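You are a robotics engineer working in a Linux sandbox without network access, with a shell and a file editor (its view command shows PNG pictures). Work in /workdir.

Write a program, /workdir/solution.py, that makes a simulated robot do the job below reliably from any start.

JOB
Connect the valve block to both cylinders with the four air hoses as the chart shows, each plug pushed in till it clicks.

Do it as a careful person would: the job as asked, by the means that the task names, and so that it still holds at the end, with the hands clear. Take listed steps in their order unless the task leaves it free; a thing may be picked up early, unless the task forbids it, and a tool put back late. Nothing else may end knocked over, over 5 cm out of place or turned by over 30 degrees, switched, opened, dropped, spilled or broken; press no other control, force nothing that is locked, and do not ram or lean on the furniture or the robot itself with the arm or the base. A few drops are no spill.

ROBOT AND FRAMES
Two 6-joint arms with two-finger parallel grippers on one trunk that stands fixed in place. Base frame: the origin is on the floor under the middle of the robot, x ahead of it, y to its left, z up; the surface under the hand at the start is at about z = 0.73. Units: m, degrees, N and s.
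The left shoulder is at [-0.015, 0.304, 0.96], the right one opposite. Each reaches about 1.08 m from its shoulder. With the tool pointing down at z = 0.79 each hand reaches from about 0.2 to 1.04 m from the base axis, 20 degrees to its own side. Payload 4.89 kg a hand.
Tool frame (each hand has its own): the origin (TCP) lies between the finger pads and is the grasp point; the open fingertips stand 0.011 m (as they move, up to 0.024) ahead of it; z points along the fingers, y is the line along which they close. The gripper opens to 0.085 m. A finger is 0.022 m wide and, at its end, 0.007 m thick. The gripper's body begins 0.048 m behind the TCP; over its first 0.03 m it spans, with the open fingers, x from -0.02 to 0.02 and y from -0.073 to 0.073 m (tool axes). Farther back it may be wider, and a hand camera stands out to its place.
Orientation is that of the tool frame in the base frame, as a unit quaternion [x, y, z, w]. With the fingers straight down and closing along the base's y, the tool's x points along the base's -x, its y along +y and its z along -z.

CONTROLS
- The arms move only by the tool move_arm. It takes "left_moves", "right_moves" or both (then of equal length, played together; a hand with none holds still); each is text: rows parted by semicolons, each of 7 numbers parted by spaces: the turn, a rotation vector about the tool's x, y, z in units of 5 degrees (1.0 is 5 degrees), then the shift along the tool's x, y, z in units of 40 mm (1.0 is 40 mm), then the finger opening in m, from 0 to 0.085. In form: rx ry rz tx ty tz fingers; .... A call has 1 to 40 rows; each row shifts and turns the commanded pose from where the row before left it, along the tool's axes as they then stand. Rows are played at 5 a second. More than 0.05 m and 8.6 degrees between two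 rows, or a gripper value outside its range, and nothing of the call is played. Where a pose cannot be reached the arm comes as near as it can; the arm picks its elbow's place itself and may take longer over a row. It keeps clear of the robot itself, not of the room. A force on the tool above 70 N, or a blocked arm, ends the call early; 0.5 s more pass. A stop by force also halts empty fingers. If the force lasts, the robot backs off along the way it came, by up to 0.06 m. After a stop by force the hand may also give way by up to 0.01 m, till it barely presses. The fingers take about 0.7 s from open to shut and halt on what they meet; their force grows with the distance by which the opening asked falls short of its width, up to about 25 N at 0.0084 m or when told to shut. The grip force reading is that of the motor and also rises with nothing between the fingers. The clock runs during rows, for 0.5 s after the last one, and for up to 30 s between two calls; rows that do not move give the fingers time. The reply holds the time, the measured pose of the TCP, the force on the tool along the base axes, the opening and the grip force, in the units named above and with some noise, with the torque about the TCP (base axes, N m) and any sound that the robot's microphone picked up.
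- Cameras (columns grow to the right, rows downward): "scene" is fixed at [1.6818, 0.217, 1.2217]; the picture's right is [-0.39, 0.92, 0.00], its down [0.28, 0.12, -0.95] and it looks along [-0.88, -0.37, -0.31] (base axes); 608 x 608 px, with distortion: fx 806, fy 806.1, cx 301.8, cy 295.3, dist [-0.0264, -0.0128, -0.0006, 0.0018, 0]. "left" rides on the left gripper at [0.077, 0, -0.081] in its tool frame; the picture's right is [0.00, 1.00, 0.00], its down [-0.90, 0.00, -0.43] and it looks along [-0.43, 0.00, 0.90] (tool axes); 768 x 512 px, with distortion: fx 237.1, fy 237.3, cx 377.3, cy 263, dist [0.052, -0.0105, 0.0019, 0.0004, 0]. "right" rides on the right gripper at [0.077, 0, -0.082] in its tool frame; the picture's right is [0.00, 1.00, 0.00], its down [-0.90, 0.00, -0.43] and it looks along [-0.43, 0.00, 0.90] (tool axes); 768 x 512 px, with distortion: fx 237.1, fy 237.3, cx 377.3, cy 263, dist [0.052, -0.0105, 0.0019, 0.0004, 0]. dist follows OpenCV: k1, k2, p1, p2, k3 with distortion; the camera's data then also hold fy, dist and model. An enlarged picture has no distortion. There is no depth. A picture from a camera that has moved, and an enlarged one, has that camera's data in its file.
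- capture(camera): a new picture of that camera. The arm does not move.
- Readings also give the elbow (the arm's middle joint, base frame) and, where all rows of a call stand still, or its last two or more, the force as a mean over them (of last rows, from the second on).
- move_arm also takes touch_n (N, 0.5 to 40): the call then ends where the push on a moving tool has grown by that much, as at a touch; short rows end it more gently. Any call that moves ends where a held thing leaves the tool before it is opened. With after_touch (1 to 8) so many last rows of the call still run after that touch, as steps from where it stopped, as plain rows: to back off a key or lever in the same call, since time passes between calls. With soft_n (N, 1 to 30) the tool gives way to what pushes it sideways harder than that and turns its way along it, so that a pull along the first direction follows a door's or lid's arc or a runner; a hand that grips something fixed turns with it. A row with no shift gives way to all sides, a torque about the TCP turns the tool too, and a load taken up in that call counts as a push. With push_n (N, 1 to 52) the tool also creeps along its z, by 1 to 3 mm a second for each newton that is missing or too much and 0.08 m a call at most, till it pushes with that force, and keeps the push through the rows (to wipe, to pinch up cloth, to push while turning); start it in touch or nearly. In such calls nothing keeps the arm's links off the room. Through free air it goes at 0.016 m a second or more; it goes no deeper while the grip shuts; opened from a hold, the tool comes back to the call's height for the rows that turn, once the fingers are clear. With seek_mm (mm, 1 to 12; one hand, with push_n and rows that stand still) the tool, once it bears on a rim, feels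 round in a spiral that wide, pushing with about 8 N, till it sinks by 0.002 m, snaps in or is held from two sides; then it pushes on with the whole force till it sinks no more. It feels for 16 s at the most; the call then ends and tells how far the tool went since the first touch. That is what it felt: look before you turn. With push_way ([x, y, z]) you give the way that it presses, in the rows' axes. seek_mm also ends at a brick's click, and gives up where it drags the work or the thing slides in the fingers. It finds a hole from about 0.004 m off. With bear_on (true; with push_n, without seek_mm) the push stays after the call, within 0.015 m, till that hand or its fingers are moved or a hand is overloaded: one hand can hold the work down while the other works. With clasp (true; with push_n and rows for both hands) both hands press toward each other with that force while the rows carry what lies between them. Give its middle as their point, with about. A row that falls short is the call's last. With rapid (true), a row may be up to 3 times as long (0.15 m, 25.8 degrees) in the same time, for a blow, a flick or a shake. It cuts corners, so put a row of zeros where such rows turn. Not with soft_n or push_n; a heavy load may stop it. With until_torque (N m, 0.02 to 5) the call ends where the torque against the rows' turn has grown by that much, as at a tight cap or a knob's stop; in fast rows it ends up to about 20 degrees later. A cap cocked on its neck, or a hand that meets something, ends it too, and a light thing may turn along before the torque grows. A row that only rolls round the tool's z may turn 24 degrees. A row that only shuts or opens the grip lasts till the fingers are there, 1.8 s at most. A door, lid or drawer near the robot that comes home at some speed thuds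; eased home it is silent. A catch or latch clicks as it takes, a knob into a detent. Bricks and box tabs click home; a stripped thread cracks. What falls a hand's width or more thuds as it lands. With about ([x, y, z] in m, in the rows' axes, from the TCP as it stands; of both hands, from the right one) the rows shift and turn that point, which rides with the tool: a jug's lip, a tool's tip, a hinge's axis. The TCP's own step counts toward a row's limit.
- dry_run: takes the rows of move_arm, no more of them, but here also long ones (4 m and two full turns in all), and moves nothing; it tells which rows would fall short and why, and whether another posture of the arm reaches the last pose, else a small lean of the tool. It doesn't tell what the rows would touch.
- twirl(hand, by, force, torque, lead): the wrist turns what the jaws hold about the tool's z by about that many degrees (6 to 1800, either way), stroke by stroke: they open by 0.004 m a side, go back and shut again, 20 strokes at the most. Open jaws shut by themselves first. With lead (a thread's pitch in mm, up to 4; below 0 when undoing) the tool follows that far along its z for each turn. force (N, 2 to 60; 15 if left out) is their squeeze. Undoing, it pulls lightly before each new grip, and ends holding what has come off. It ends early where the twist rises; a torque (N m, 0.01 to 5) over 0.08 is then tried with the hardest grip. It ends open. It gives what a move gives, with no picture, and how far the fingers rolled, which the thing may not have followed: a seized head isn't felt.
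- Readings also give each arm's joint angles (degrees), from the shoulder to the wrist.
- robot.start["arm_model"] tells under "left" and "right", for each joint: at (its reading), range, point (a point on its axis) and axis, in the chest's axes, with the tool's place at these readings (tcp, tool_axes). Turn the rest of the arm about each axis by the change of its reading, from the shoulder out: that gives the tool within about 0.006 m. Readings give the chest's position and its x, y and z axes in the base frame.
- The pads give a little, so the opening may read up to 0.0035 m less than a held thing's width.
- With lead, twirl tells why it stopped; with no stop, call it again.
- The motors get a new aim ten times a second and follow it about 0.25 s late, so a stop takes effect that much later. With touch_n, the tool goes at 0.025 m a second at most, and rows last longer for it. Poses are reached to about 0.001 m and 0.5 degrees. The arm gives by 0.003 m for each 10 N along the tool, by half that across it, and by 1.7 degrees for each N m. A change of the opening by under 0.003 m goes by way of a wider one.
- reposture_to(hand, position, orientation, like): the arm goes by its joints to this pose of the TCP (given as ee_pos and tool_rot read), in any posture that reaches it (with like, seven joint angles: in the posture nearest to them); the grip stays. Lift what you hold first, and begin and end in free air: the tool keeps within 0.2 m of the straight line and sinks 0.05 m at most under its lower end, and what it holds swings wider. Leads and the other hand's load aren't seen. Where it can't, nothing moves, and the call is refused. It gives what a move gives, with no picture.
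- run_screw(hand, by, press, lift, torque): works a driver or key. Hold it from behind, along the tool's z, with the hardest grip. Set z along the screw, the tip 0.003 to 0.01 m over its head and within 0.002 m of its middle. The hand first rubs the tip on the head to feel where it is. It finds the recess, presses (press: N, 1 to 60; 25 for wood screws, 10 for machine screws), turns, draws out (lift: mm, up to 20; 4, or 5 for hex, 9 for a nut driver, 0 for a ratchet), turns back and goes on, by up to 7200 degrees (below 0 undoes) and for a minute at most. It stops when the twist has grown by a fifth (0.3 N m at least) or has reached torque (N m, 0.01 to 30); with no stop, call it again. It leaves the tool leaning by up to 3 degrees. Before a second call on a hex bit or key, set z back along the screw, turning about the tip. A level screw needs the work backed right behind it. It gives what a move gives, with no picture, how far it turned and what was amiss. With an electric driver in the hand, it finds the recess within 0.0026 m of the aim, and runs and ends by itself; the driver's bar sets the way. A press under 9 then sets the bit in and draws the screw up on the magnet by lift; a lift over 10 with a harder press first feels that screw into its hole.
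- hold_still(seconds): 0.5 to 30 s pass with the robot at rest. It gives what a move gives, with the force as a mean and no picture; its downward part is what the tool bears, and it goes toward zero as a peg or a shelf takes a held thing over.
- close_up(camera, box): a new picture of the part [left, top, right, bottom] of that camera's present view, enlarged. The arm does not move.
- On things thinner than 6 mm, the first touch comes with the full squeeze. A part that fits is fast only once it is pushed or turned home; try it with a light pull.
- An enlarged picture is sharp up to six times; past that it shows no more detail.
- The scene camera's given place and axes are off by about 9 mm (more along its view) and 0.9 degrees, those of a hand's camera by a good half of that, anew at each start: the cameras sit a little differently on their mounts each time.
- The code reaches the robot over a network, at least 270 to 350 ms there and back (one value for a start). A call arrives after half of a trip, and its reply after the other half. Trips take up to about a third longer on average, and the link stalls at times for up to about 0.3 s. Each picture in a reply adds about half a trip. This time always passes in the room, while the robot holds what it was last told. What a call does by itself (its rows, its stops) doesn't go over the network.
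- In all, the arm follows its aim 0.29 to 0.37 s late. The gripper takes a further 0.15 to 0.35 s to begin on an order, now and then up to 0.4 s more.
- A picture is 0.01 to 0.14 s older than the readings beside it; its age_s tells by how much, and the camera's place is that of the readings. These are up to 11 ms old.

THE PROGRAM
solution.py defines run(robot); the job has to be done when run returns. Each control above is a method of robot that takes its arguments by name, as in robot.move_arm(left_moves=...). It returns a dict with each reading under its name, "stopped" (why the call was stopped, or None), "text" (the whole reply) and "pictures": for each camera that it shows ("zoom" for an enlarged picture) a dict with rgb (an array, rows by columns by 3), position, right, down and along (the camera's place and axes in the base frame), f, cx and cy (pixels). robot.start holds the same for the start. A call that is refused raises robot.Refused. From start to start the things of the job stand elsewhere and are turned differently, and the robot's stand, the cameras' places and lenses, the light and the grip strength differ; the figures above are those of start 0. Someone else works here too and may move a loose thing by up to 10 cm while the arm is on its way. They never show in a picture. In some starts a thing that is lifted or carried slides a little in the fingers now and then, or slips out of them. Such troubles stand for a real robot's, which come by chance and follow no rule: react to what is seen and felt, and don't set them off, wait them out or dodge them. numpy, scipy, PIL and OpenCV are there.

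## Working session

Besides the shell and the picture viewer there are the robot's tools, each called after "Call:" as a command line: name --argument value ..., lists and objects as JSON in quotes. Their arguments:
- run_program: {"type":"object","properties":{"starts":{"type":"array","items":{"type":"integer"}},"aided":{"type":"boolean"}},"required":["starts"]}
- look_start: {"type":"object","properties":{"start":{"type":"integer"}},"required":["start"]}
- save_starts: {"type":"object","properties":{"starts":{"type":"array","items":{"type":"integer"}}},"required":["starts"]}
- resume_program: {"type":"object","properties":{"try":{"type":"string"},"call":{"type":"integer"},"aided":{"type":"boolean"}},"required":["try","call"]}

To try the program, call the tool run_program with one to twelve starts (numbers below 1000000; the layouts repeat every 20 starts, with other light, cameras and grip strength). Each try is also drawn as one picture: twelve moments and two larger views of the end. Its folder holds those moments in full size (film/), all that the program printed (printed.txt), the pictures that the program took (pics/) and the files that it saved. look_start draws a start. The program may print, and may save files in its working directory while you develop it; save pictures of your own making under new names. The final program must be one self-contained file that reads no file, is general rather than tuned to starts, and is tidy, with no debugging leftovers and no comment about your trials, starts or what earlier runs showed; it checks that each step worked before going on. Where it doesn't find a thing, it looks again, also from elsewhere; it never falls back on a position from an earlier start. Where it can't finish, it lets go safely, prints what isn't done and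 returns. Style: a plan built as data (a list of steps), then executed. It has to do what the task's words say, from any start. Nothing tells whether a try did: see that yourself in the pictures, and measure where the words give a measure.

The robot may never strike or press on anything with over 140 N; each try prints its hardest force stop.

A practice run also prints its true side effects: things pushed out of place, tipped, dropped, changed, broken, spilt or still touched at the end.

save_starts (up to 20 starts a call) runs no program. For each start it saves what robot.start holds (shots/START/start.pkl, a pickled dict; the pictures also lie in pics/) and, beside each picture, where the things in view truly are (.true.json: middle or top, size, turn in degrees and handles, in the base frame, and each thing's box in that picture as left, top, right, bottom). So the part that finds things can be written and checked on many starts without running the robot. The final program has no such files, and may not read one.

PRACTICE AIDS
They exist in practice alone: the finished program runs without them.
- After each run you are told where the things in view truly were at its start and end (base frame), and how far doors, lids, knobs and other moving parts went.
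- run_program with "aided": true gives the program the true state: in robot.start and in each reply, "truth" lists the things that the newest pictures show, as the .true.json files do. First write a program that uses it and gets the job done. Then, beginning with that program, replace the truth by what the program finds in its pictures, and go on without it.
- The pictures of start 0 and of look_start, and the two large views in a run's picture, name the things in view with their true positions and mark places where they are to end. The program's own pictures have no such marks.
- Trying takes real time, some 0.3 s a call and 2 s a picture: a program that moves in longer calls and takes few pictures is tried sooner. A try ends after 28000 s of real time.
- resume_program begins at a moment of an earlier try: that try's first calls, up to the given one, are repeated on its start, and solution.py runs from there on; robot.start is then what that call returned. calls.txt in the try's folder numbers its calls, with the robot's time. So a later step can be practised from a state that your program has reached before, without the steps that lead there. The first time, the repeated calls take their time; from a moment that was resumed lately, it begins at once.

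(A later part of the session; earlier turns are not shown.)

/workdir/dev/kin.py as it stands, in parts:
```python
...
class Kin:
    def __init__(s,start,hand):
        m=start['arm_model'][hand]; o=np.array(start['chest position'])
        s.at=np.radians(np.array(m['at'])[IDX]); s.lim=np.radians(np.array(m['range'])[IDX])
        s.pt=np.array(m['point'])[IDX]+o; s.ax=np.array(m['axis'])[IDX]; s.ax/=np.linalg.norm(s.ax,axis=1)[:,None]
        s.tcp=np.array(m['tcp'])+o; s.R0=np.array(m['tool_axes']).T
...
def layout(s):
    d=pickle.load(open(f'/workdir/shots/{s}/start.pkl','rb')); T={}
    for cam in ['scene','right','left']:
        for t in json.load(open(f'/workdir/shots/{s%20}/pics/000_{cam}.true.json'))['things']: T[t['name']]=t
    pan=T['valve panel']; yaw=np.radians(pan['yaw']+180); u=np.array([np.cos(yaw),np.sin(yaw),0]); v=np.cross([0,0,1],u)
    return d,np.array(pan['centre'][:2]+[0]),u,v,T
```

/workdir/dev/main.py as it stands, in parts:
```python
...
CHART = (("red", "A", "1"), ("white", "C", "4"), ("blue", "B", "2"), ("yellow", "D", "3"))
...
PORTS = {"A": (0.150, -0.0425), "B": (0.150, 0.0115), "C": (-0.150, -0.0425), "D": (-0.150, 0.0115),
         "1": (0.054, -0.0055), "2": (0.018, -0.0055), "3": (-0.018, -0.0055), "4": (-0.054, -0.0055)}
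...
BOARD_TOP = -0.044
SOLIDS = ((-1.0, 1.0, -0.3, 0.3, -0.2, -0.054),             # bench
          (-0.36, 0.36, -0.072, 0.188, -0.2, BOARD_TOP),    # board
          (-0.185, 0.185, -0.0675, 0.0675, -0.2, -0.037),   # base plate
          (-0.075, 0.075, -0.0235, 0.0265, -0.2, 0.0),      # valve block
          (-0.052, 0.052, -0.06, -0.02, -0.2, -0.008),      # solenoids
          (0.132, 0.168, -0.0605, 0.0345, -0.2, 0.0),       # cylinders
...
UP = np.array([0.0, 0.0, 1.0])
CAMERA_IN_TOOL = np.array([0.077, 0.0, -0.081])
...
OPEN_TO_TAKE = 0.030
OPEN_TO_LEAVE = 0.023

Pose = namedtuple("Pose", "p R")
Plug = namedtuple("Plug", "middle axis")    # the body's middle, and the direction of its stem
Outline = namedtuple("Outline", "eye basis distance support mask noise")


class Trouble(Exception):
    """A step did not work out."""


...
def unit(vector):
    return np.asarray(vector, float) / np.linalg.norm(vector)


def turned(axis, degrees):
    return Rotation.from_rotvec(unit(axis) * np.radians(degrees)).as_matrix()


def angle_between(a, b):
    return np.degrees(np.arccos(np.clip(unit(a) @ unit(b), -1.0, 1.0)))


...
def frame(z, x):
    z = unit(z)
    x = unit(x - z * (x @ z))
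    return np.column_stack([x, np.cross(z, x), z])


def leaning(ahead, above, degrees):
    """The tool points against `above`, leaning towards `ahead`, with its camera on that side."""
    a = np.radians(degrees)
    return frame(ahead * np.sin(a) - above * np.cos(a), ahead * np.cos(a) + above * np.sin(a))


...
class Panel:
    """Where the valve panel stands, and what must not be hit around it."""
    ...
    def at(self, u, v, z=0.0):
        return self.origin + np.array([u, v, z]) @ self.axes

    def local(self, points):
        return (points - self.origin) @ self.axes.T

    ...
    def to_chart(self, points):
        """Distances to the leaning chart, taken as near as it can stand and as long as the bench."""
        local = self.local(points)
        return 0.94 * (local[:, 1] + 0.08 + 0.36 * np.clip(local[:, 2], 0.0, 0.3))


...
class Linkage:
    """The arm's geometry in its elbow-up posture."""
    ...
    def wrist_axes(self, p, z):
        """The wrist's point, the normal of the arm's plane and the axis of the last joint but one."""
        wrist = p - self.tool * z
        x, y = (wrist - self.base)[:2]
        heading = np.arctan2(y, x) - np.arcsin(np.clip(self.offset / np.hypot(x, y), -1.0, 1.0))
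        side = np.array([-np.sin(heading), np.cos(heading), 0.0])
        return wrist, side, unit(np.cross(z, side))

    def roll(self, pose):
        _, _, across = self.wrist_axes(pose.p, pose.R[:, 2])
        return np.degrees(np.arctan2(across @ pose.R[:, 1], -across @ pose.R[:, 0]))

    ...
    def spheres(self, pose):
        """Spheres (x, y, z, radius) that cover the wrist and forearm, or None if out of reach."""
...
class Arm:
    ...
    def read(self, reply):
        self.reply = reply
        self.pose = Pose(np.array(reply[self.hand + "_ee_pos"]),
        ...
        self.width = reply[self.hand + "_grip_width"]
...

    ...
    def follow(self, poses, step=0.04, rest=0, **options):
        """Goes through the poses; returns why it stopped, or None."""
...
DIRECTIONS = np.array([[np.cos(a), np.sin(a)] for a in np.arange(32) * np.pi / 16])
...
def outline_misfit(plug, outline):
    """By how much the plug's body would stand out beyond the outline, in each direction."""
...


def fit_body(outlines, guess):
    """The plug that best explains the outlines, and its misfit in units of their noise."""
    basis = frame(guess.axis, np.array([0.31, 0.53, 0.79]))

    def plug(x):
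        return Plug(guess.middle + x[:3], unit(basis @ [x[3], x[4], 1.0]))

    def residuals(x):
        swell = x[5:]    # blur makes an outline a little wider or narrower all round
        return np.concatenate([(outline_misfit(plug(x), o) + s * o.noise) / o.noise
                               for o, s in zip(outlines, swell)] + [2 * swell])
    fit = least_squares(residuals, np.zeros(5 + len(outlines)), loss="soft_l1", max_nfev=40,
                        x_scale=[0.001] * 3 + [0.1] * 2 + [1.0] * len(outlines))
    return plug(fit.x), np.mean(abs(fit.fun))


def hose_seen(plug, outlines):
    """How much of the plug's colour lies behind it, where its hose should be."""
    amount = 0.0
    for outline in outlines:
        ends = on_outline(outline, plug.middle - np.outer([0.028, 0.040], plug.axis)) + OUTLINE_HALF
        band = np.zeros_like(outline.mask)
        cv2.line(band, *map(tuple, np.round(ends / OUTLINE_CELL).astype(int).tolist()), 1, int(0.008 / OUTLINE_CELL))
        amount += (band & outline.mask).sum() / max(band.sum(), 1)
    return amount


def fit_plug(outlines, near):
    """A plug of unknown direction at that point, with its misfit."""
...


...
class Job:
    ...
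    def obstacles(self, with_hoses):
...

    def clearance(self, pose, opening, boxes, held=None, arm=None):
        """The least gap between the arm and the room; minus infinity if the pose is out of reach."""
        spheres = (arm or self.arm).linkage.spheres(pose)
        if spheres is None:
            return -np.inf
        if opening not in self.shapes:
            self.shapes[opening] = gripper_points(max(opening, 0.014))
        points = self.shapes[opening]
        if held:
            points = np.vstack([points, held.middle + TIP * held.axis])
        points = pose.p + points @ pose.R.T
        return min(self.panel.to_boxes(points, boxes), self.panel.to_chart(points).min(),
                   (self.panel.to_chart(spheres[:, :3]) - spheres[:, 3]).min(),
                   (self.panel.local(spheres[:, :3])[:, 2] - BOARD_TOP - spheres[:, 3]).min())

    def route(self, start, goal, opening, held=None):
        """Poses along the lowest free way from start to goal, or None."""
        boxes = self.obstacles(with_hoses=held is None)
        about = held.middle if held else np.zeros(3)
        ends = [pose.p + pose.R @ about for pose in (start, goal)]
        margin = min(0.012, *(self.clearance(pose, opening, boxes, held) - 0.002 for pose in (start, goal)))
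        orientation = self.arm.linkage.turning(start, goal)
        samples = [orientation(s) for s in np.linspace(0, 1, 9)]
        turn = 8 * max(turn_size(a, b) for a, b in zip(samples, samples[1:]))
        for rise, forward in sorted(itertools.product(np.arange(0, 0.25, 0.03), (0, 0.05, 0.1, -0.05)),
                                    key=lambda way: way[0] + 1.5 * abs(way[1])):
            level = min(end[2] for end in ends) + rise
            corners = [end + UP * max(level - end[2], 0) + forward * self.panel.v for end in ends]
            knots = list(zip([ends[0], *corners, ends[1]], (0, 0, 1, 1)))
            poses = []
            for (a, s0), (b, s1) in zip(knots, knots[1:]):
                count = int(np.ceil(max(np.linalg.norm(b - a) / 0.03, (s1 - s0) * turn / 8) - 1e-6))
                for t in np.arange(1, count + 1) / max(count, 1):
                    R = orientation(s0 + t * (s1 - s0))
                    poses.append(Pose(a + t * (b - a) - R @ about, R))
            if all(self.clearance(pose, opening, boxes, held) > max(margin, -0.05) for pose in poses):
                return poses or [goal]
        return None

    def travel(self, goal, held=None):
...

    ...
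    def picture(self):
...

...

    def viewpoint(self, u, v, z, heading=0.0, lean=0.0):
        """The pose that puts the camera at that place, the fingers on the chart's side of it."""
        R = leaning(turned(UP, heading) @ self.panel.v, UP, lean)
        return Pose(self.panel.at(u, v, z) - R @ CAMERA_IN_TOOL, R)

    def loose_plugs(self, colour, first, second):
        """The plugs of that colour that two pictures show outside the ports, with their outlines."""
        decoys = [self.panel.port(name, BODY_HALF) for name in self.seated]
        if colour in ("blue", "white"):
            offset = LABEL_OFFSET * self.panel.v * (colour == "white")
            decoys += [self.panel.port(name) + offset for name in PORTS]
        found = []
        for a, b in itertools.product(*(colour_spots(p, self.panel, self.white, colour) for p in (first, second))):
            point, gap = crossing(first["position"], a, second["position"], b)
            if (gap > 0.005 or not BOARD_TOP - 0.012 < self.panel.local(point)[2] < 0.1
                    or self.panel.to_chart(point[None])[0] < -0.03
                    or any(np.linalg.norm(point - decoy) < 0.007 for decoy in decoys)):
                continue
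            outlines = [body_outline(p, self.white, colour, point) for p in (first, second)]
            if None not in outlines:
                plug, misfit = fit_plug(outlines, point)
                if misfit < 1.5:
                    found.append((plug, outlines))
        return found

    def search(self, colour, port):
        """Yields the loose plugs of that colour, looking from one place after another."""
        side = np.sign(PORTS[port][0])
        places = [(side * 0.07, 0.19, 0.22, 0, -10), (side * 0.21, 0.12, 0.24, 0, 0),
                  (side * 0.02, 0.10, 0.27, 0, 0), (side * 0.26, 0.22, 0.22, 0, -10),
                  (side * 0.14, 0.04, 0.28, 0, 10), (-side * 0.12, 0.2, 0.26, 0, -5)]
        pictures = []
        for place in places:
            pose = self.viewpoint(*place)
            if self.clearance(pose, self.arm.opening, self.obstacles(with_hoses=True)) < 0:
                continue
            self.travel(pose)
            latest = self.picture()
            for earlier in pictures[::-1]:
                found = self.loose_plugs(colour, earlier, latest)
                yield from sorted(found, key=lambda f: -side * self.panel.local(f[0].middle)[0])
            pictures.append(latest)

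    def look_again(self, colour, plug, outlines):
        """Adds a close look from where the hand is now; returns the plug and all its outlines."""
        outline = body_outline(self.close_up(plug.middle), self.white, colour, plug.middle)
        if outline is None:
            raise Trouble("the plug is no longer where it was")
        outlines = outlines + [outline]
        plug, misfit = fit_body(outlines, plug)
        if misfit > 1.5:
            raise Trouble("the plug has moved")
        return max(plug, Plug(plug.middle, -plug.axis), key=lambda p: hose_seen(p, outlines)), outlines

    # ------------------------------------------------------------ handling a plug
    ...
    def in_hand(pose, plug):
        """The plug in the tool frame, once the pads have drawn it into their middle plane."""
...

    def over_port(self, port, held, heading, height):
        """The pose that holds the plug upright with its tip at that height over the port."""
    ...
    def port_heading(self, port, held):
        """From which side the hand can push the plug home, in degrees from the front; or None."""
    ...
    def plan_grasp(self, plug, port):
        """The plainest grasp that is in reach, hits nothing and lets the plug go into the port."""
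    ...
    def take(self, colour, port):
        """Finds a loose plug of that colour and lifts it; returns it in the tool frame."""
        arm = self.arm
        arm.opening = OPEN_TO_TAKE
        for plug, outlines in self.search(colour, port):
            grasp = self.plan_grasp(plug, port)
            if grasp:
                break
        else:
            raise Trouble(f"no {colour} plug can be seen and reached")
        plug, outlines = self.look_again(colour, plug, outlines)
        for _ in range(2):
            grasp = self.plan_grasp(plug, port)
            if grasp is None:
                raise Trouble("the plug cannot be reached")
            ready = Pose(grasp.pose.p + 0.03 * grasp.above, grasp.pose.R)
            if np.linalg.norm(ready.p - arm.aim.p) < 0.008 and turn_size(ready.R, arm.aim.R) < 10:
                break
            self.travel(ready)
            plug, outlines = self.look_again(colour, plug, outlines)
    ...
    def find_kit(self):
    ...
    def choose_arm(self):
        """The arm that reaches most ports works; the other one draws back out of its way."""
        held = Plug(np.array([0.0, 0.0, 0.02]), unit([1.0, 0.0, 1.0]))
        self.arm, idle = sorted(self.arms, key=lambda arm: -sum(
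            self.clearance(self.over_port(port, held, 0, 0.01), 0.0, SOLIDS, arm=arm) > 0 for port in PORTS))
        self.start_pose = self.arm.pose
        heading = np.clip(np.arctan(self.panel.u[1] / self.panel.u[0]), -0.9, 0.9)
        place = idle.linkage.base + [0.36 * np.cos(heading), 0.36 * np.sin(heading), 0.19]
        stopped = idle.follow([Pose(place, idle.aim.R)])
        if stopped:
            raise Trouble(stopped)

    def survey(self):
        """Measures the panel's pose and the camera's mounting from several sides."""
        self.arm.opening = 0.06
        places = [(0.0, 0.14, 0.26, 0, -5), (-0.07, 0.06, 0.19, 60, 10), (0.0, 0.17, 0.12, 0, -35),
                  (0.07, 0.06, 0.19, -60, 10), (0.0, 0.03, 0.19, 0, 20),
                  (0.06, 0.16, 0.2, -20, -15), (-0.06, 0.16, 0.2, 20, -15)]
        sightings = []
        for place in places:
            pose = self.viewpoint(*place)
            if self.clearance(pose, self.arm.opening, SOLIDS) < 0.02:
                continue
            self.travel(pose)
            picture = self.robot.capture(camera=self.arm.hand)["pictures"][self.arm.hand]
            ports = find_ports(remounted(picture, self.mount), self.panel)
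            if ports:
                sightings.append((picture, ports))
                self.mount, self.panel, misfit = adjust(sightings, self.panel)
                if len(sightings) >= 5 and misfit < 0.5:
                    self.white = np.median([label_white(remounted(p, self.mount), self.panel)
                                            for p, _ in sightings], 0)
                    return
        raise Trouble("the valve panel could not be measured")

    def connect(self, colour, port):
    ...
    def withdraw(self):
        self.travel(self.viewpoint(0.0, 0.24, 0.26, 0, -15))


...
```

```bash
cd /workdir && python3 - <<'E'
s=open('dev/main.py').read()
a=s.index('def fit_body'); b=s.index('def hose_seen')
s=s[:a]+'''def fit_body(outlines, guess):
    """The plug that best explains the outlines, and the worst outline's misfit in units of its noise."""
    basis = frame(guess.axis, np.array([0.31, 0.53, 0.79]))

    def plug(x):
        return Plug(guess.middle + x[:3], unit(basis @ [x[3], x[4], 1.0]))

    def residuals(x):
        # Each outline may lie a little aside, and blur makes it a little wider or narrower all round.
        return np.concatenate([[*(outline_misfit(plug(x), o) + 0.002 * o.distance * (DIRECTIONS @ slack[:2]))
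                                / o.noise + 0.5 * slack[2], *slack]
                               for o, slack in zip(outlines, x[5:].reshape(-1, 3))])
    fit = least_squares(residuals, np.zeros(5 + 3 * len(outlines)), loss="soft_l1", max_nfev=40,
                        x_scale=[0.001] * 3 + [0.1] * 2 + [1.0] * 3 * len(outlines))
    return plug(fit.x), np.mean(abs(fit.fun).reshape(len(outlines), -1), 1).max()


'''+s[b:]
s=s.replace('''    def look_again(self, colour, plug, outlines):''','''    def side_view(self, plug):
        """A pose from which the camera sees how steeply the plug lies."""
        across = frame(UP, np.cross(UP, plug.axis) + 0.05 * self.panel.v)[:, 0]
        boxes = self.obstacles(with_hoses=True)
        for slant, distance, side in itertools.product((1.0, 0.6, 0.3), (0.22, 0.27, 0.32),
                                                       sorted((across, -across), key=lambda s: -s @ self.panel.v)):
            eye = self.panel.local(plug.middle + distance * unit(UP + slant * side))
            pose = self.viewpoint(*eye, 0, -25 * slant * (side @ self.panel.v))
            if self.clearance(pose, self.arm.opening, boxes) > 0.012:
                return pose
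        return self.arm.aim

    def look_again(self, colour, plug, outlines):''')
s=s.replace('''        for plug, outlines in self.search(colour, port):
            grasp = self.plan_grasp(plug, port)
            if grasp:
                break
        else:
            raise Trouble(f"no {colour} plug can be seen and reached")
        plug, outlines = self.look_again(colour, plug, outlines)
''','''        for plug, outlines in self.search(colour, port):
            self.travel(self.side_view(plug))
            plug, outlines = self.look_again(colour, plug, outlines)
            if self.plan_grasp(plug, port):
                break
        else:
            raise Trouble(f"no {colour} plug can be seen and reached")
''')
s=s.replace('''        plug, misfit = fit_body(outlines, plug)
        if misfit > 1.5:
            raise Trouble("the plug has moved")
        return max(plug, Plug(plug.middle, -plug.axis), key=lambda p: hose_seen(p, outlines)), outlines
''','''        plug, misfit = fit_plug(outlines, plug.middle)
        if misfit > 2.0:
            raise Trouble("the plug has moved")
        return plug, outlines
''')
s=s.replace("if misfit < 1.5:","if misfit < 2.0:")
s=s.replace('''places = [(side * 0.07, 0.19, 0.22, 0, -10), (side * 0.21, 0.12, 0.24, 0, 0),''','''places = [(side * 0.10, 0.21, 0.20, 0, -12), (side * 0.22, 0.13, 0.23, 0, 0),''')
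open('dev/main.py','w').write(s)
E
cat > dev/t_plan.py <<'E'
import sys,time; sys.path.insert(0,'dev')
import main; from main import *; from kin import layout,Kin,IDX
np.set_printoptions(precision=2,suppress=True,linewidth=160)
class Fake:
    class Refused(Exception): pass
    def __init__(s,d):
        s.start=d; s.st=dict(d); s.K={h:Kin(d,h) for h in ('left','right')}; s.q={h:s.K[h].at.copy() for h in s.K}; s.rows=0; s.bad=[]; s.tag=''; s.minlim=999
    def move_arm(s,**k):
        h='left' if 'left_moves' in k else 'right'
        p=np.array(s.st[h+'_ee_pos']); R=Rotation.from_quat(s.st[h+'_tool_rot']).as_matrix()
        for r in k[h+'_moves'].split(';'):
            r=np.array(r.split(),float); s.rows+=1
            assert np.linalg.norm(r[:3])*5<8.6 and np.linalg.norm(r[3:6])*.04<.05
            p=p+R@r[3:6]*.04; R=R@Rotation.from_rotvec(np.radians(r[:3]*5)).as_matrix()
            q=s.K[h].follow(p,R,s.q[h])
            if q is None: s.bad.append((s.tag,'ik')); continue
            if np.abs(q-s.q[h]).max()>0.45: s.bad.append((s.tag,'jump'))
            s.q[h]=q; m=np.degrees(np.minimum(q-s.K[h].lim[:,0],s.K[h].lim[:,1]-q)); s.minlim=min(s.minlim,m.min())
            if m.min()<0: s.bad.append((s.tag,'lim%d'%m.argmin()))
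        s.st.update({h+'_ee_pos':p,h+'_tool_rot':Rotation.from_matrix(R).as_quat(),h+'_grip_width':max(r[6],.0145),'stopped':None,'heard':'snap'})
        return dict(s.st)
for s in map(int,sys.argv[1:] or range(20)):
    d,c,u,v,T=layout(s); rb=Fake(d); t=time.time(); j=Job(rb); j.find_kit(); j.panel=P=Panel(c+[0,0,.784],np.arctan2(u[1],u[0]))
    out=[]
    try:
        j.choose_arm(); j.arm.opening=.06; n=''
        for place in [(0.0, 0.14, 0.26, 0, -5), (-0.07, 0.06, 0.19, 60, 10), (0.0, 0.17, 0.12, 0, -35),(0.07, 0.06, 0.19, -60, 10), (0.0, 0.03, 0.19, 0, 20),(0.06, 0.16, 0.2, -20, -15), (-0.06, 0.16, 0.2, 20, -15)]:
            pose=j.viewpoint(*place); ok=j.clearance(pose,.06,SOLIDS)>.02; n+='01'[int(ok)]
            if ok: j.travel(pose)
        out.append(n)
        j.picture=lambda:None; j.measure_held=lambda c,h:h; j.is_latched=lambda:True; j.look_again=lambda c,p,o:(p,o)
        pg=j.plan_grasp
        for col,*ports in CHART:
            for k,port in enumerate(ports):
                rb.tag=port; sd=np.sign(PORTS[port][0]); vv=.106 if col in('red','white') else .151
                pl=Plug(P.at(sd*(.3125,.0485)[k],vv,-.037),P.u*sd*(1,-1)[k])
                j.loose_plugs=lambda *a:[(pl,[])]
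                g=pg(pl,port); held=j.in_hand(g.pose,pl) if g else None
                out.append('%s:%s'%(port,'%.0f/%.0f/%.0f/%s'%(angle_between(g.pose.R[:,2],-g.above),angle_between(g.above,UP),90-angle_between(g.pose.R[:,1],pl.axis),j.port_heading(port,held)) if g else None))
                j.TRIES=1; j.connect(col,port)
        j.withdraw()
    except Trouble as e: out.append('TROUBLE %s'%e)
    print(s,j.arm.hand,*out,'rows',rb.rows,'lim %.0f'%rb.minlim,sorted(set(rb.bad)),'%.0fs'%(time.time()-t))
E
python3 dev/t_plan.py
```

```text
red plug for port A: no red plug can be seen and reached
0 left 0010001 A:None TROUBLE the red hose could not be plugged into port A rows 25 lim 40 [] 0s
1 left 1111111 A:45/3/0/0 1:45/3/0/0 C:45/3/0/0 4:45/3/0/0 B:45/3/0/0 2:45/3/0/0 D:45/3/0/0 3:45/3/0/0 rows 639 lim 13 [] 2s
2 left 1111111 A:45/3/0/0 1:45/3/0/0 C:45/3/0/0 4:45/3/0/0 B:45/3/0/0 2:45/3/0/0 D:45/3/0/0 3:45/3/0/0 rows 639 lim 15 [] 2s
3 left 1111111 A:45/3/-0/0 1:45/3/0/0 C:45/3/0/0 4:45/3/-0/0 B:45/3/-0/0 2:45/3/0/0 D:45/3/0/0 3:45/3/-0/0 rows 641 lim 19 [] 2s
4 left 1111111 A:45/3/0/0 1:45/3/0/0 C:45/3/0/0 4:45/3/0/0 B:45/3/0/0 2:45/3/0/0 D:45/3/0/0 3:45/3/0/0 rows 637 lim 21 [] 2s
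red plug for port A: no red plug can be seen and reached
5 left 0010001 A:None TROUBLE the red hose could not be plugged into port A rows 25 lim 45 [] 1s
6 left 1111111 A:45/3/-0/0 1:45/3/0/0 C:45/3/0/0 4:45/3/-0/0 B:45/3/-0/0 2:45/3/0/0 D:45/3/0/0 3:45/3/-0/0 rows 638 lim 15 [] 3s
7 left 1111111 A:45/3/0/0 1:45/3/0/0 C:45/3/0/0 4:45/3/0/0 B:45/3/0/0 2:45/3/0/0 D:45/3/0/0 3:45/3/0/0 rows 642 lim 13 [] 3s
8 left 1111111 A:45/3/0/0 1:45/3/0/0 C:45/3/0/0 4:45/3/0/0 B:45/3/0/0 2:45/3/0/0 D:45/3/0/0 3:45/3/0/0 rows 637 lim 14 [] 2s
9 left 1111111 A:45/3/0/0 1:45/3/0/0 C:45/3/0/0 4:45/3/0/0 B:45/3/0/0 2:45/3/0/0 D:45/3/0/0 3:45/3/0/0 rows 646 lim 17 [] 2s
10 left 1111111 A:45/3/0/0 1:45/3/0/0 C:45/3/0/0 4:45/3/0/0 B:45/3/0/0 2:45/3/0/0 D:45/3/0/0 3:45/3/0/0 rows 638 lim 13 [] 2s
11 left 1111111 A:45/3/0/0 1:45/3/0/0 C:45/3/0/0 4:45/3/0/0 B:45/3/0/0 2:45/3/0/0 D:45/3/0/0 3:45/3/0/0 rows 642 lim 13 [] 2s
12 left 1111111 A:45/3/0/0 1:45/3/0/0 C:45/3/0/0 4:45/3/0/0 B:45/3/0/0 2:45/3/0/0 D:45/3/0/0 3:45/3/0/0 rows 640 lim 18 [] 2s
13 left 1111111 A:45/3/0/0 1:45/3/0/0 C:45/3/0/0 4:45/3/0/0 B:45/3/0/0 2:45/3/0/0 D:45/3/0/0 3:45/3/0/0 rows 639 lim 13 [] 2s
14 left 1111111 A:45/3/0/0 1:45/3/0/0 C:45/3/0/0 4:45/3/0/0 B:45/3/0/0 2:45/3/0/0 D:45/3/0/0 3:45/3/0/0 rows 640 lim 15 [] 2s
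15 left 1111111 A:45/3/-0/0 1:45/3/0/0 C:45/3/0/0 4:45/3/-0/0 B:45/3/-0/0 2:45/3/0/0 D:45/3/0/0 3:45/3/-0/0 rows 639 lim 21 [] 2s
16 left 1111111 A:45/3/-0/0 1:45/3/0/0 C:45/3/0/0 4:45/3/-0/0 B:45/3/-0/0 2:45/3/0/0 D:45/3/0/0 3:45/3/-0/0 rows 642 lim 15 [] 3s
17 left 1111111 A:45/3/0/0 1:45/3/0/0 C:45/3/0/0 4:45/3/0/0 B:45/3/0/0 2:45/3/0/0 D:45/3/0/0 3:45/3/0/0 rows 638 lim 14 [] 4s
18 left 1111111 A:45/3/-0/0 1:45/3/0/0 C:45/3/0/0 4:45/3/-0/0 B:45/3/-0/0 2:45/3/0/0 D:45/3/0/0 3:45/3/-0/0 rows 635 lim 16 [] 3s
19 left 1111111 A:45/3/0/0 1:45/3/0/0 C:45/3/0/0 4:45/3/0/0 B:45/3/0/0 2:45/3/0/0 D:45/3/0/0 3:45/3/0/0 rows 645 lim 17 [] 3s
```

```bash
cd /workdir && python3 - <<'E'
s=open('dev/main.py').read()
a=s.index('        """The arm that reaches most ports'); b=s.index('        self.start_pose = self.arm.pose')
s=s[:a]+'''        """The arm with the shorter reach to the board's far end works; the other one draws back."""
        ends = np.array([self.panel.at(u, 0.13) for u in (-0.32, 0.32)])
        self.arm, idle = sorted(self.arms, key=lambda arm: np.linalg.norm(ends - arm.linkage.base, axis=1).max())
'''+s[b:]
s=s.replace("def clearance(self, pose, opening, boxes, held=None, arm=None):","def clearance(self, pose, opening, boxes, held=None):").replace("(arm or self.arm).linkage","self.arm.linkage")
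open('dev/main.py','w').write(s)
E
python3 dev/t_plan.py 0 5 1 4
cat > dev/harness.py <<'E'


# ================= practice harness (not part of the final program)
import time as _time
np.set_printoptions(precision=1, suppress=True, linewidth=200)
_LOG = open("log.txt", "w")
def log(*a):
    print(*a, file=_LOG, flush=True)
class Spy:
    def __init__(s, robot):
        s.r = robot; s.Refused = robot.Refused; s.start = robot.start; s.truth = robot.start.get("truth"); s.n = 0; s.t = 0
    def __getattr__(s, name):
        def call(**k):
            rep = getattr(s.r, name)(**k); s.n += 1; s.t = rep.get("time", s.t)
            if rep.get("truth"): s.truth = rep["truth"]
            if rep.get("stopped") or rep.get("heard") or "push_n" in k:
                h = "left" if "left_moves" in k else "right"
                log("   #%d" % s.n, name, {a: b for a, b in k.items() if "moves" not in a and a != "push_way"}, "stopped:", rep.get("stopped"), "heard:", rep.get("heard"),
                    [b for a, b in rep.items() if "since" in a], "F", rep.get(h + "_contact_force"))
            return rep
        return call
    def plugs(s, col):
        if not s.truth: return []
        P = [np.array(t["centre"]) for t in s.truth if t["name"] == col + " hose plug"]
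        T = [t.get("tilt") for t in s.truth if t["name"] == col + " hose plug"]
        H = [np.array(k) for t in s.truth if t["name"] == col + " air hose" for k in t.get("corners", [])]
        out = []
        for p, t in zip(P, T):
            a = unit(p - min(H, key=lambda h: np.linalg.norm(h - p))) if H else UP
            out.append((Plug(p - 0.0037 * a, a), t))
        return out
def _cmp(job, col, plug):
    P = job.panel; txt = "%s ax%s" % (P.local(plug.middle) * 1000, (P.axes @ plug.axis * 100).round().astype(int))
    T = job.robot.plugs(col)
    if T:
        t, tilt = min(T, key=lambda t: np.linalg.norm(t[0].middle - plug.middle))
        txt += " err%s ang %.0f tilt %.0f/%s" % (P.axes @ (plug.middle - t.middle) * 1000, angle_between(plug.axis, t.axis), 90 - abs(90 - angle_between(plug.axis, UP)), tilt)
    return txt
def _wrap(name, after):
    f = getattr(Job, name)
    def g(self, *a, **k):
        try:
            r = f(self, *a, **k)
        except Trouble as e:
            if name in ("take", "push_in"): log("  #%d TROUBLE in" % self.robot.n, name, e)
            raise
        after(self, r, *a); return r
    setattr(Job, name, g)
def _held(j, h):
    return Plug(j.arm.pose.p + j.arm.pose.R @ h.middle, j.arm.pose.R @ h.axis)
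_wrap("survey", lambda j, r: log("survey", j.arm.hand, "mount", np.degrees(j.mount[:3]) * 10, j.mount[3:] * 1000, "origin", j.panel.origin * 1000, "yaw %.1f" % np.degrees(j.panel.yaw), "white", j.white))
_wrap("loose_plugs", lambda j, r, c, *a: log("  #%d loose" % j.robot.n, c, [str(j.panel.local(p.middle).round(3) * 1000) for p, _ in r]))
_wrap("look_again", lambda j, r, c, *a: log("  #%d look" % j.robot.n, _cmp(j, c, r[0]), "misfit %.2f" % fit_body(r[1], r[0])[1]))
_wrap("take", lambda j, r, c, p: log("  #%d took" % j.robot.n, r.middle * 1000, "lean %.1f" % angle_between(r.axis, UP), "w %.4f" % j.arm.width))
_wrap("measure_held", lambda j, r, c, h: log("  #%d held" % j.robot.n, _cmp(j, c, _held(j, r)), "w %.4f" % j.arm.width))
_wrap("is_latched", lambda j, r, *a: log("  #%d latched" % j.robot.n, r, j.arm.force))
_wrap("push_in", lambda j, r, *a: None)
_wrap("connect", lambda j, r, c, p: log("#%d t=%.0f DONE" % (j.robot.n, j.robot.t), c, p))
_run = run
def run(robot):
    t = _time.time(); spy = Spy(robot)
    _run(spy)
    print("calls", spy.n, "sim %.0f s" % spy.t, "real %.0f s" % (_time.time() - t))
E
cat > dev/mk.sh <<'E'
#!/bin/sh
cat /workdir/dev/main.py /workdir/dev/harness.py > /workdir/solution.py
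E
chmod +x dev/mk.sh; dev/mk.sh; python3 -c "import ast;ast.parse(open('/workdir/solution.py').read())"
```

```text
red plug for port A: no red plug can be seen and reached
0 right 1010011 A:45/3/12/15 TROUBLE the red hose could not be plugged into port A rows 49 lim 35 [] 1s
red plug for port A: no red plug can be seen and reached
5 right 1010011 A:45/3/12/15 TROUBLE the red hose could not be plugged into port A rows 42 lim 43 [] 1s
1 left 1111111 A:45/3/0/0 1:45/3/0/0 C:45/3/0/0 4:45/3/0/0 B:45/3/0/0 2:45/3/0/0 D:45/3/0/0 3:45/3/0/0 rows 639 lim 13 [] 4s
4 left 1111111 A:45/3/0/0 1:45/3/0/0 C:45/3/0/0 4:45/3/0/0 B:45/3/0/0 2:45/3/0/0 D:45/3/0/0 3:45/3/0/0 rows 637 lim 21 [] 4s
```

```bash
cd /workdir && cat > /tmp/d.py <<'E'
import sys; sys.argv=['x','0']; exec(open('dev/t_plan.py').read().split('for s in map')[0])
for s in (0,1):
    d,c,u,v,T=layout(s); rb=Fake(d); j=Job(rb); j.find_kit(); j.panel=P=Panel(c+[0,0,.784],np.arctan2(u[1],u[0])); j.choose_arm()
    print(P.local(j.arm.linkage.base), j.arm.linkage.offset, [(k,T['hose chart'].get(k)) for k in ('centre','size','yaw','tilt')])
    for place in [(0.0, 0.14, 0.26, 0, -5), (-0.07, 0.06, 0.19, 60, 10),(0.07, 0.06, 0.19, -60, 10), (0.0, 0.03, 0.19, 0, 20),(0.10, 0.21, 0.20, 0, -12), (0.22, 0.13, 0.23, 0, 0),(0.02, 0.10, 0.27, 0, 0),(0.26, 0.22, 0.22, 0, -10),(-0.10, 0.21, 0.20, 0, -12), (-0.22, 0.13, 0.23, 0, 0)]:
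        pose=j.viewpoint(*place); S=j.arm.linkage.spheres(pose)
        print(place,'roll %.0f'%j.arm.linkage.roll(pose),'%.3f'%j.clearance(pose,.06,SOLIDS), None if S is None else (P.to_chart(S[:,:3])-S[:,3], P.local(S[2,:3]),P.local(S[4,:3])))
E
python3 /tmp/d.py
```

```text
[-0.59 -0.04  0.18] 0.13400798317763732 [('centre', [0.604, -0.535, 0.903]), ('size', [0.42, 0.11, 0.347]), ('yaw', 180.0), ('tilt', 0)]
(0.0, 0.14, 0.26, 0, -5) roll 89 0.054 (array([0.18, 0.18, 0.06, 0.08, 0.05]), array([ 0.1 , -0.06,  0.43]), array([-0.29, -0.05,  0.48]))
(-0.07, 0.06, 0.19, 60, 10) roll 22 -0.018 (array([ 0.12,  0.11, -0.02,  0.02,  0.02]), array([ 0.1 , -0.14,  0.32]), array([-0.27, -0.09,  0.45]))
(0.07, 0.06, 0.19, -60, 10) roll 142 -0.019 (array([ 0.12,  0.11, -0.02,  0.02,  0.02]), array([ 0.06, -0.14,  0.35]), array([-0.3 , -0.09,  0.49]))
(0.0, 0.03, 0.19, 0, 20) roll 71 -0.129 (array([ 0.02, -0.01, -0.13, -0.06, -0.03]), array([ 0.05, -0.26,  0.3 ]), array([-0.29, -0.14,  0.46]))
(0.1, 0.21, 0.2, 0, -12) roll 97 -inf None
(0.22, 0.13, 0.23, 0, 0) roll 87 -inf None
(0.02, 0.1, 0.27, 0, 0) roll 84 -0.002 (array([ 0.13,  0.12, -0.  ,  0.03,  0.03]), array([ 0.1 , -0.12,  0.43]), array([-0.28, -0.08,  0.47]))
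(0.26, 0.22, 0.22, 0, -10) roll 96 -inf None
(-0.1, 0.21, 0.2, 0, -12) roll 99 0.097 (array([0.27, 0.28, 0.16, 0.15, 0.1 ]), array([0.02, 0.05, 0.37]), array([-0.34, -0.01,  0.52]))
(-0.22, 0.13, 0.23, 0, 0) roll 84 0.027 (array([0.16, 0.15, 0.03, 0.06, 0.05]), array([-0.13, -0.09,  0.39]), array([-0.47, -0.06,  0.58]))
[-0.29  0.61  0.18] -0.13399222383882603 [('centre', [0.816, 0.078, 0.903]), ('size', [0.42, 0.11, 0.347]), ('yaw', -136.0), ('tilt', 0)]
(0.0, 0.14, 0.26, 0, -5) roll 41 0.165 (array([0.18, 0.26, 0.34, 0.48, 0.58]), array([0.04, 0.24, 0.42]), array([-0.2 ,  0.51,  0.58]))
(-0.07, 0.06, 0.19, 60, 10) roll -22 0.073 (array([0.12, 0.19, 0.27, 0.41, 0.51]), array([0.06, 0.17, 0.35]), array([-0.15,  0.44,  0.54]))
(0.07, 0.06, 0.19, -60, 10) roll 95 0.073 (array([0.12, 0.2 , 0.27, 0.41, 0.51]), array([0.03, 0.17, 0.33]), array([-0.16,  0.44,  0.54]))
(0.0, 0.03, 0.19, 0, 20) roll 30 0.020 (array([0.02, 0.1 , 0.16, 0.32, 0.45]), array([0.06, 0.05, 0.34]), array([-0.13,  0.37,  0.48]))
(0.1, 0.21, 0.2, 0, -12) roll 53 0.135 (array([0.27, 0.32, 0.43, 0.53, 0.6 ]), array([0.1 , 0.33, 0.36]), array([-0.17,  0.53,  0.58]))
(0.22, 0.13, 0.23, 0, 0) roll 52 0.127 (array([0.16, 0.22, 0.32, 0.44, 0.52]), array([0.22, 0.22, 0.39]), array([-0.07,  0.45,  0.51]))
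(0.02, 0.1, 0.27, 0, 0) roll 39 0.133 (array([0.13, 0.21, 0.29, 0.44, 0.55]), array([0.06, 0.18, 0.43]), array([-0.17,  0.47,  0.56]))
(0.26, 0.22, 0.22, 0, -10) roll 62 0.166 (array([0.27, 0.32, 0.43, 0.52, 0.58]), array([0.23, 0.34, 0.38]), array([-0.08,  0.51,  0.53]))
(-0.1, 0.21, 0.2, 0, -12) roll 38 0.135 (array([0.27, 0.34, 0.42, 0.55, 0.64]), array([-0.06,  0.33,  0.36]), array([-0.25,  0.57,  0.6 ]))
(-0.22, 0.13, 0.23, 0, 0) roll 20 0.127 (array([0.16, 0.25, 0.29, 0.46, 0.58]), array([-0.13,  0.19,  0.39]), array([-0.25,  0.51,  0.59]))
```

```bash
cd /workdir && python3 - <<'E'
s=open('dev/main.py').read()
a=s.index('    def viewpoint('); b=s.index('    def loose_plugs')
s=s[:a]+'''    def viewpoint(self, eye, target, heading=0):
        """A free pose that puts the camera at the eye with the target in clear view, or None."""
        boxes = self.obstacles(with_hoses=True)
        choices = itertools.product((0, 25, -25, 50, -50), (0, 15, -15, 30, -30), (10, 24, 0))
        for turn, swing, dip in sorted(choices, key=lambda c: 0.5 * abs(c[0]) + abs(c[1]) + abs(c[2] - 10)):
            R = (frame(target - eye, turned(UP, heading + turn) @ self.panel.v)
                 @ Rotation.from_euler("XY", [swing, dip], degrees=True).as_matrix())
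            pose = Pose(eye - R @ CAMERA_IN_TOOL, R)
            if self.clearance(pose, self.arm.opening, boxes) > 0.012:
                return pose
        return None

    def visit(self, eye, target, heading=0):
        """Takes the camera to the eye; returns whether there was a free way."""
        pose = self.viewpoint(eye, target, heading)
        if pose is None or self.route(self.arm.aim, pose, self.arm.opening) is None:
            return False
        self.travel(pose)
        return True

'''+s[b:]
a=s.index('        places = [(side * 0.10'); b=s.index('            latest = self.picture()')
s=s[:a]+'''        pictures = []
        for (u, v, z), (to_u, to_v) in SEARCH_VIEWS:
            if not self.visit(self.panel.at(side * u, v, z), self.panel.at(side * to_u, to_v, BOARD_TOP)):
                continue
'''+s[b:]
a=s.index('    def side_view('); b=s.index('    def look_again')
s=s[:a]+'''    def go_beside(self, plug):
        """Takes the camera to where it sees how steeply the plug lies."""
        across = frame(UP, np.cross(UP, plug.axis) + 0.05 * self.panel.v)[:, 0]
        sides = sorted((across, -across), key=lambda side: -side @ self.panel.v)
        for slant, distance, side in itertools.product((1.0, 0.6, 0.3), (0.2, 0.25, 0.3), sides):
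            if self.visit(plug.middle + distance * unit(UP + slant * side), plug.middle):
                return

'''+s[b:]
s=s.replace("self.travel(self.side_view(plug))","self.go_beside(plug)")
a=s.index('        places = [(0.0, 0.14'); b=s.index('            picture = self.robot.capture(camera=self.arm.hand)["pictures"][self.arm.hand]\n            ports')
s=s[:a]+'''        sightings = []
        for eye, heading in SURVEY_VIEWS:
            if not self.visit(self.panel.at(*eye), self.panel.origin, heading):
                continue
'''+s[b:]
s=s.replace("        self.travel(self.viewpoint(0.0, 0.24, 0.26, 0, -15))","        self.visit(self.panel.at(0.0, 0.26, 0.22), self.panel.origin)")
s=s.replace('''OPEN_TO_LEAVE = 0.023
''','''OPEN_TO_LEAVE = 0.023

# Places for the camera in the panel frame: with its heading, or with the point of the board it looks at.
SURVEY_VIEWS = (((0.0, 0.13, 0.25), 0), ((-0.07, 0.08, 0.18), 60), ((0.0, 0.17, 0.11), 0),
                ((0.07, 0.09, 0.18), -60), ((0.0, 0.06, 0.18), 0), ((0.07, 0.16, 0.19), -25),
                ((-0.07, 0.16, 0.19), 25), ((0.0, 0.2, 0.2), 0))
SEARCH_VIEWS = (((0.09, 0.21, 0.21), (0.16, 0.09)), ((0.21, 0.14, 0.21), (0.17, 0.09)),
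                ((0.02, 0.10, 0.25), (0.10, 0.05)), ((0.27, 0.24, 0.17), (0.25, 0.09)),
                ((0.15, 0.05, 0.26), (0.15, 0.0)), ((-0.10, 0.22, 0.22), (-0.05, 0.09)))
''')
open('dev/main.py','w').write(s)
s=open('dev/t_plan.py').read()
a=s.index("        for place in [(0.0"); b=s.index("        out.append(n)")
s=s[:a]+'''        for eye,h in SURVEY_VIEWS: n+='01'[j.visit(P.at(*eye),P.origin,h)]
        for sd in (1,-1):
            n+=' '
            for (a,b,z),(e,f) in SEARCH_VIEWS: n+='01'[j.visit(P.at(sd*a,b,z),P.at(sd*e,f,BOARD_TOP))]
'''+s[b:]
open('dev/t_plan.py','w').write(s)
E
python3 dev/t_plan.py 0 5 1 4 15
```

```text
red plug for port 1: no red plug can be seen and reached
0 right 11111111 111011 111111 A:45/3/12/15 1:None TROUBLE the red hose could not be plugged into port 1 rows 283 lim 6 [] 3s
red plug for port 1: no red plug can be seen and reached
5 right 11111111 111011 111111 A:45/3/12/15 1:None TROUBLE the red hose could not be plugged into port 1 rows 276 lim 5 [] 3s
1 left 11111111 111111 111111 A:45/3/0/0 1:45/3/0/0 C:45/3/0/0 4:45/3/0/0 B:45/3/0/0 2:45/3/0/0 D:45/3/0/0 3:45/3/0/0 rows 715 lim 16 [] 3s
4 left 11111111 111111 111111 A:45/3/0/0 1:45/3/0/0 C:45/3/0/0 4:45/3/0/0 B:45/3/0/0 2:45/3/0/0 D:45/3/0/0 3:45/3/0/0 rows 714 lim 19 [] 3s
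15 left 11111111 111111 111111 A:45/3/-0/0 1:45/3/0/0 C:45/3/0/0 4:45/3/-0/0 B:45/3/-0/0 2:45/3/0/0 D:45/3/0/0 3:45/3/-0/0 rows 716 lim 18 [] 3s
```

```bash
cd /workdir && cat > /tmp/d.py <<'E'
import sys; sys.argv=['x','0']; exec(open('dev/t_plan.py').read().split('for s in map')[0])
for s in (0,):
    d,c,u,v,T=layout(s); rb=Fake(d); j=Job(rb); j.find_kit(); j.panel=P=Panel(c+[0,0,.784],np.arctan2(u[1],u[0])); j.choose_arm(); L=j.arm.linkage
    print(L.upper,L.fore,L.offset,L.wrist,L.tool,L.base, d['arm_model']['right']['range'])
    def rep(tag,pose,op=.03):
        w,side,ac=L.wrist_axes(pose.p,pose.R[:,2]); first=w-L.wrist*ac-L.offset*side
        S=L.spheres(pose)
        print(tag,'span %.3f'%np.linalg.norm(first-L.base),'z.side %.2f'%(pose.R[:,2]@side),'roll %.0f'%L.roll(pose),'%.3f'%j.clearance(pose,op,SOLIDS), None if S is None else (P.to_chart(S[:,:3])-S[:,3],P.local(S[:,:3])[:,2]-BOARD_TOP-S[:,3]))
    for uu,sg in ((.0485,-1),(.3125,1),(-.0485,1),(-.3125,-1)):
        rep((uu,sg),Pose(P.at(uu-sg*.015,.106,-.018),leaning(sg*P.u,UP,45)))
    held=Plug(np.array([0,0,.02]),unit([1,0,1]))
    for port in PORTS:
        for h in (0,15,30): rep((port,h),j.over_port(port,held,h,0.025),.023)
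E
python3 /tmp/d.py
```

```text
0.42505938909798774 0.39206167602303266 0.13400798317763732 -0.1000540298093223 0.24200000231180835 [ 0.06 -0.42  0.96] [[-170.0, 170.0], [-95.0, 112.0], [0.0, 0.0], [2.0, 164.0], [-66.0, 273.0], [-170.0, 170.0], [-175.0, 175.0]]
(0.0485, -1) span 0.904 z.side 0.01 roll 1 -inf None
(0.3125, 1) span 0.793 z.side -0.02 roll -179 -inf None
(-0.0485, 1) span 0.436 z.side -0.03 roll -178 -inf None
(-0.3125, -1) span 0.548 z.side 0.02 roll 1 0.003 (array([0.16, 0.14, 0.01, 0.08, 0.07]), array([0.13, 0.06, 0.06, 0.25, 0.39]))
('A', 0) span 0.854 z.side -0.71 roll 96 -inf None
('A', 15) span 0.806 z.side -0.69 roll 74 0.042 (array([0.22, 0.23, 0.11, 0.11, 0.08]), array([0.22, 0.23, 0.23, 0.26, 0.25]))
('A', 30) span 0.753 z.side -0.63 roll 54 0.039 (array([0.2 , 0.22, 0.09, 0.11, 0.08]), array([0.22, 0.26, 0.26, 0.33, 0.36]))
('B', 0) span 0.868 z.side -0.70 roll 101 -inf None
('B', 15) span 0.822 z.side -0.70 roll 80 -inf None
('B', 30) span 0.770 z.side -0.65 roll 59 0.043 (array([0.25, 0.28, 0.15, 0.15, 0.1 ]), array([0.22, 0.25, 0.25, 0.31, 0.33]))
('C', 0) span 0.561 z.side -0.70 roll 100 0.043 (array([0.22, 0.23, 0.11, 0.13, 0.09]), array([0.22, 0.2 , 0.2 , 0.36, 0.47]))
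('C', 15) span 0.516 z.side -0.70 roll 78 0.042 (array([0.22, 0.23, 0.11, 0.13, 0.09]), array([0.22, 0.23, 0.23, 0.38, 0.5 ]))
('C', 30) span 0.463 z.side -0.64 roll 56 0.039 (array([0.2 , 0.22, 0.1 , 0.11, 0.07]), array([0.22, 0.26, 0.26, 0.41, 0.53]))
('D', 0) span 0.583 z.side -0.69 roll 108 0.043 (array([0.28, 0.29, 0.17, 0.18, 0.12]), array([0.22, 0.19, 0.19, 0.34, 0.45]))
('D', 15) span 0.541 z.side -0.71 roll 88 0.043 (array([0.27, 0.29, 0.17, 0.17, 0.12]), array([0.22, 0.22, 0.22, 0.37, 0.48]))
('D', 30) span 0.492 z.side -0.68 roll 66 0.043 (array([0.25, 0.28, 0.16, 0.16, 0.1 ]), array([0.22, 0.24, 0.24, 0.4 , 0.51]))
('1', 0) span 0.770 z.side -0.70 roll 101 0.043 (array([0.26, 0.27, 0.14, 0.15, 0.11]), array([0.22, 0.2 , 0.2 , 0.27, 0.31]))
('1', 15) span 0.724 z.side -0.70 roll 80 0.043 (array([0.25, 0.27, 0.15, 0.15, 0.11]), array([0.22, 0.23, 0.23, 0.32, 0.37]))
('1', 30) span 0.672 z.side -0.65 roll 59 0.043 (array([0.24, 0.26, 0.13, 0.14, 0.09]), array([0.22, 0.25, 0.25, 0.36, 0.43]))
('2', 0) span 0.735 z.side -0.70 roll 102 0.043 (array([0.26, 0.27, 0.14, 0.16, 0.11]), array([0.22, 0.2 , 0.2 , 0.29, 0.35]))
('2', 15) span 0.690 z.side -0.70 roll 81 0.043 (array([0.25, 0.27, 0.15, 0.16, 0.11]), array([0.22, 0.23, 0.23, 0.33, 0.4 ]))
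('2', 30) span 0.638 z.side -0.65 roll 59 0.043 (array([0.24, 0.26, 0.13, 0.14, 0.09]), array([0.22, 0.25, 0.25, 0.37, 0.45]))
('3', 0) span 0.701 z.side -0.70 roll 102 0.043 (array([0.26, 0.27, 0.14, 0.16, 0.11]), array([0.22, 0.2 , 0.2 , 0.31, 0.38]))
('3', 15) span 0.656 z.side -0.70 roll 81 0.043 (array([0.25, 0.27, 0.15, 0.16, 0.11]), array([0.22, 0.23, 0.23, 0.35, 0.43]))
('3', 30) span 0.604 z.side -0.65 roll 60 0.043 (array([0.24, 0.26, 0.13, 0.14, 0.09]), array([0.22, 0.25, 0.25, 0.38, 0.47]))
('4', 0) span 0.666 z.side -0.70 roll 103 0.043 (array([0.26, 0.27, 0.14, 0.16, 0.11]), array([0.22, 0.2 , 0.2 , 0.32, 0.4 ]))
('4', 15) span 0.622 z.side -0.70 roll 82 0.043 (array([0.25, 0.27, 0.15, 0.16, 0.11]), array([0.22, 0.23, 0.23, 0.36, 0.45]))
('4', 30) span 0.570 z.side -0.66 roll 60 0.043 (array([0.24, 0.26, 0.14, 0.14, 0.09]), array([0.22, 0.25, 0.25, 0.39, 0.48]))
```

```bash
cd /workdir && cat > /tmp/d.py <<'E'
import sys; sys.argv=['x','0']; exec(open('dev/t_plan.py').read().split('for s in map')[0])
np.set_printoptions(precision=3)
d,c,u,v,T=layout(0)
for h in ('left','right'):
    K=Kin(d,h); L=Linkage(d,h); print(h,L.wrist,L.offset,L.tool); print(np.hstack([K.pt,K.ax]))
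    for dq in (np.zeros(6),np.array([.2,.1,-.3,.4,.5,.6])):
        p,R,P,A=K.fk(K.at+dq); print(p,'roll',L.roll(Pose(p,R)),np.degrees(K.at+dq)[-1]); print(np.hstack([L.spheres(Pose(p,R))[[4,2,1,0],:3],P[[2,3,4,5]]])); print(L.wrist_axes(p,R[:,2])[1:],A[1],A[4])
E
python3 /tmp/d.py
```

```text
left 0.10004728704117757 -0.13400211658189212 0.24210000073461424
[[ 0.06   0.42   0.96   0.     0.    -1.   ]
 [-0.015  0.304  0.96   0.545  0.839  0.   ]
 [ 0.215  0.311  1.341  0.545  0.839  0.   ]
 [ 0.542  0.098  1.304 -0.545 -0.839  0.   ]
 [ 0.473 -0.008  1.304  0.839 -0.545  0.   ]
 [ 0.557 -0.063  1.204  0.     0.     1.   ]]
[ 0.557 -0.063  1.062] roll -33.02200233629013 33.02
[[ 0.219  0.317  1.341  0.215  0.311  1.341]
 [ 0.546  0.104  1.304  0.542  0.098  1.304]
 [ 0.473 -0.008  1.304  0.473 -0.008  1.304]
 [ 0.557 -0.063  1.304  0.557 -0.063  1.204]]
(array([0.545, 0.839, 0.   ]), array([ 0.839, -0.545,  0.   ])) [0.545 0.839 0.   ] [ 0.839 -0.545  0.   ]
[ 0.632 -0.166  1.243] roll -67.39978357208695 67.39746770784939
[[ 0.222  0.261  1.32   0.217  0.256  1.32 ]
 [ 0.5   -0.012  1.362  0.495 -0.017  1.362]
 [ 0.406 -0.107  1.362  0.406 -0.107  1.362]
 [ 0.465 -0.165  1.418  0.534 -0.166  1.346]]
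(array([0.701, 0.714, 0.   ]), array([ 0.589, -0.578,  0.565])) [0.701 0.714 0.   ] [ 0.589 -0.578  0.565]
right -0.1000540298093223 0.13400798317763732 0.24200000231180835
[[ 0.06  -0.42   0.96   0.     0.     1.   ]
 [ 0.107 -0.29   0.96   0.34   0.941  0.   ]
 [-0.098 -0.355  1.349  0.34   0.941  0.   ]
 [ 0.257 -0.484  1.246 -0.34  -0.941  0.   ]
 [ 0.3   -0.364  1.246 -0.941  0.34   0.   ]
 [ 0.395 -0.398  1.146  0.     0.    -1.   ]]
[ 0.395 -0.398  1.004] roll -19.85276968645642 -19.84
[[ 0.098 -0.434  1.383 -0.098 -0.355  1.349]
 [ 0.443 -0.558  1.246  0.257 -0.484  1.246]
 [ 0.489 -0.432  1.246  0.3   -0.364  1.246]
 [ 0.395 -0.398  1.246  0.395 -0.398  1.146]]
(array([0.34 , 0.941, 0.   ]), array([ 0.941, -0.34 ,  0.   ])) [0.34  0.941 0.   ] [-0.941  0.34   0.   ]
[ 0.52  -0.47   1.219] roll 14.526318531117804 14.537467707849393
[[ 0.099 -0.426  1.383 -0.069 -0.394  1.365]
 [ 0.481 -0.482  1.451  0.318 -0.451  1.338]
 [ 0.5   -0.349  1.451  0.337 -0.325  1.338]
 [ 0.418 -0.337  1.394  0.46  -0.392  1.322]]
(array([0.146, 0.989, 0.   ]), array([ 0.816, -0.12 ,  0.565])) [0.146 0.989 0.   ] [-0.817  0.12  -0.565]
```

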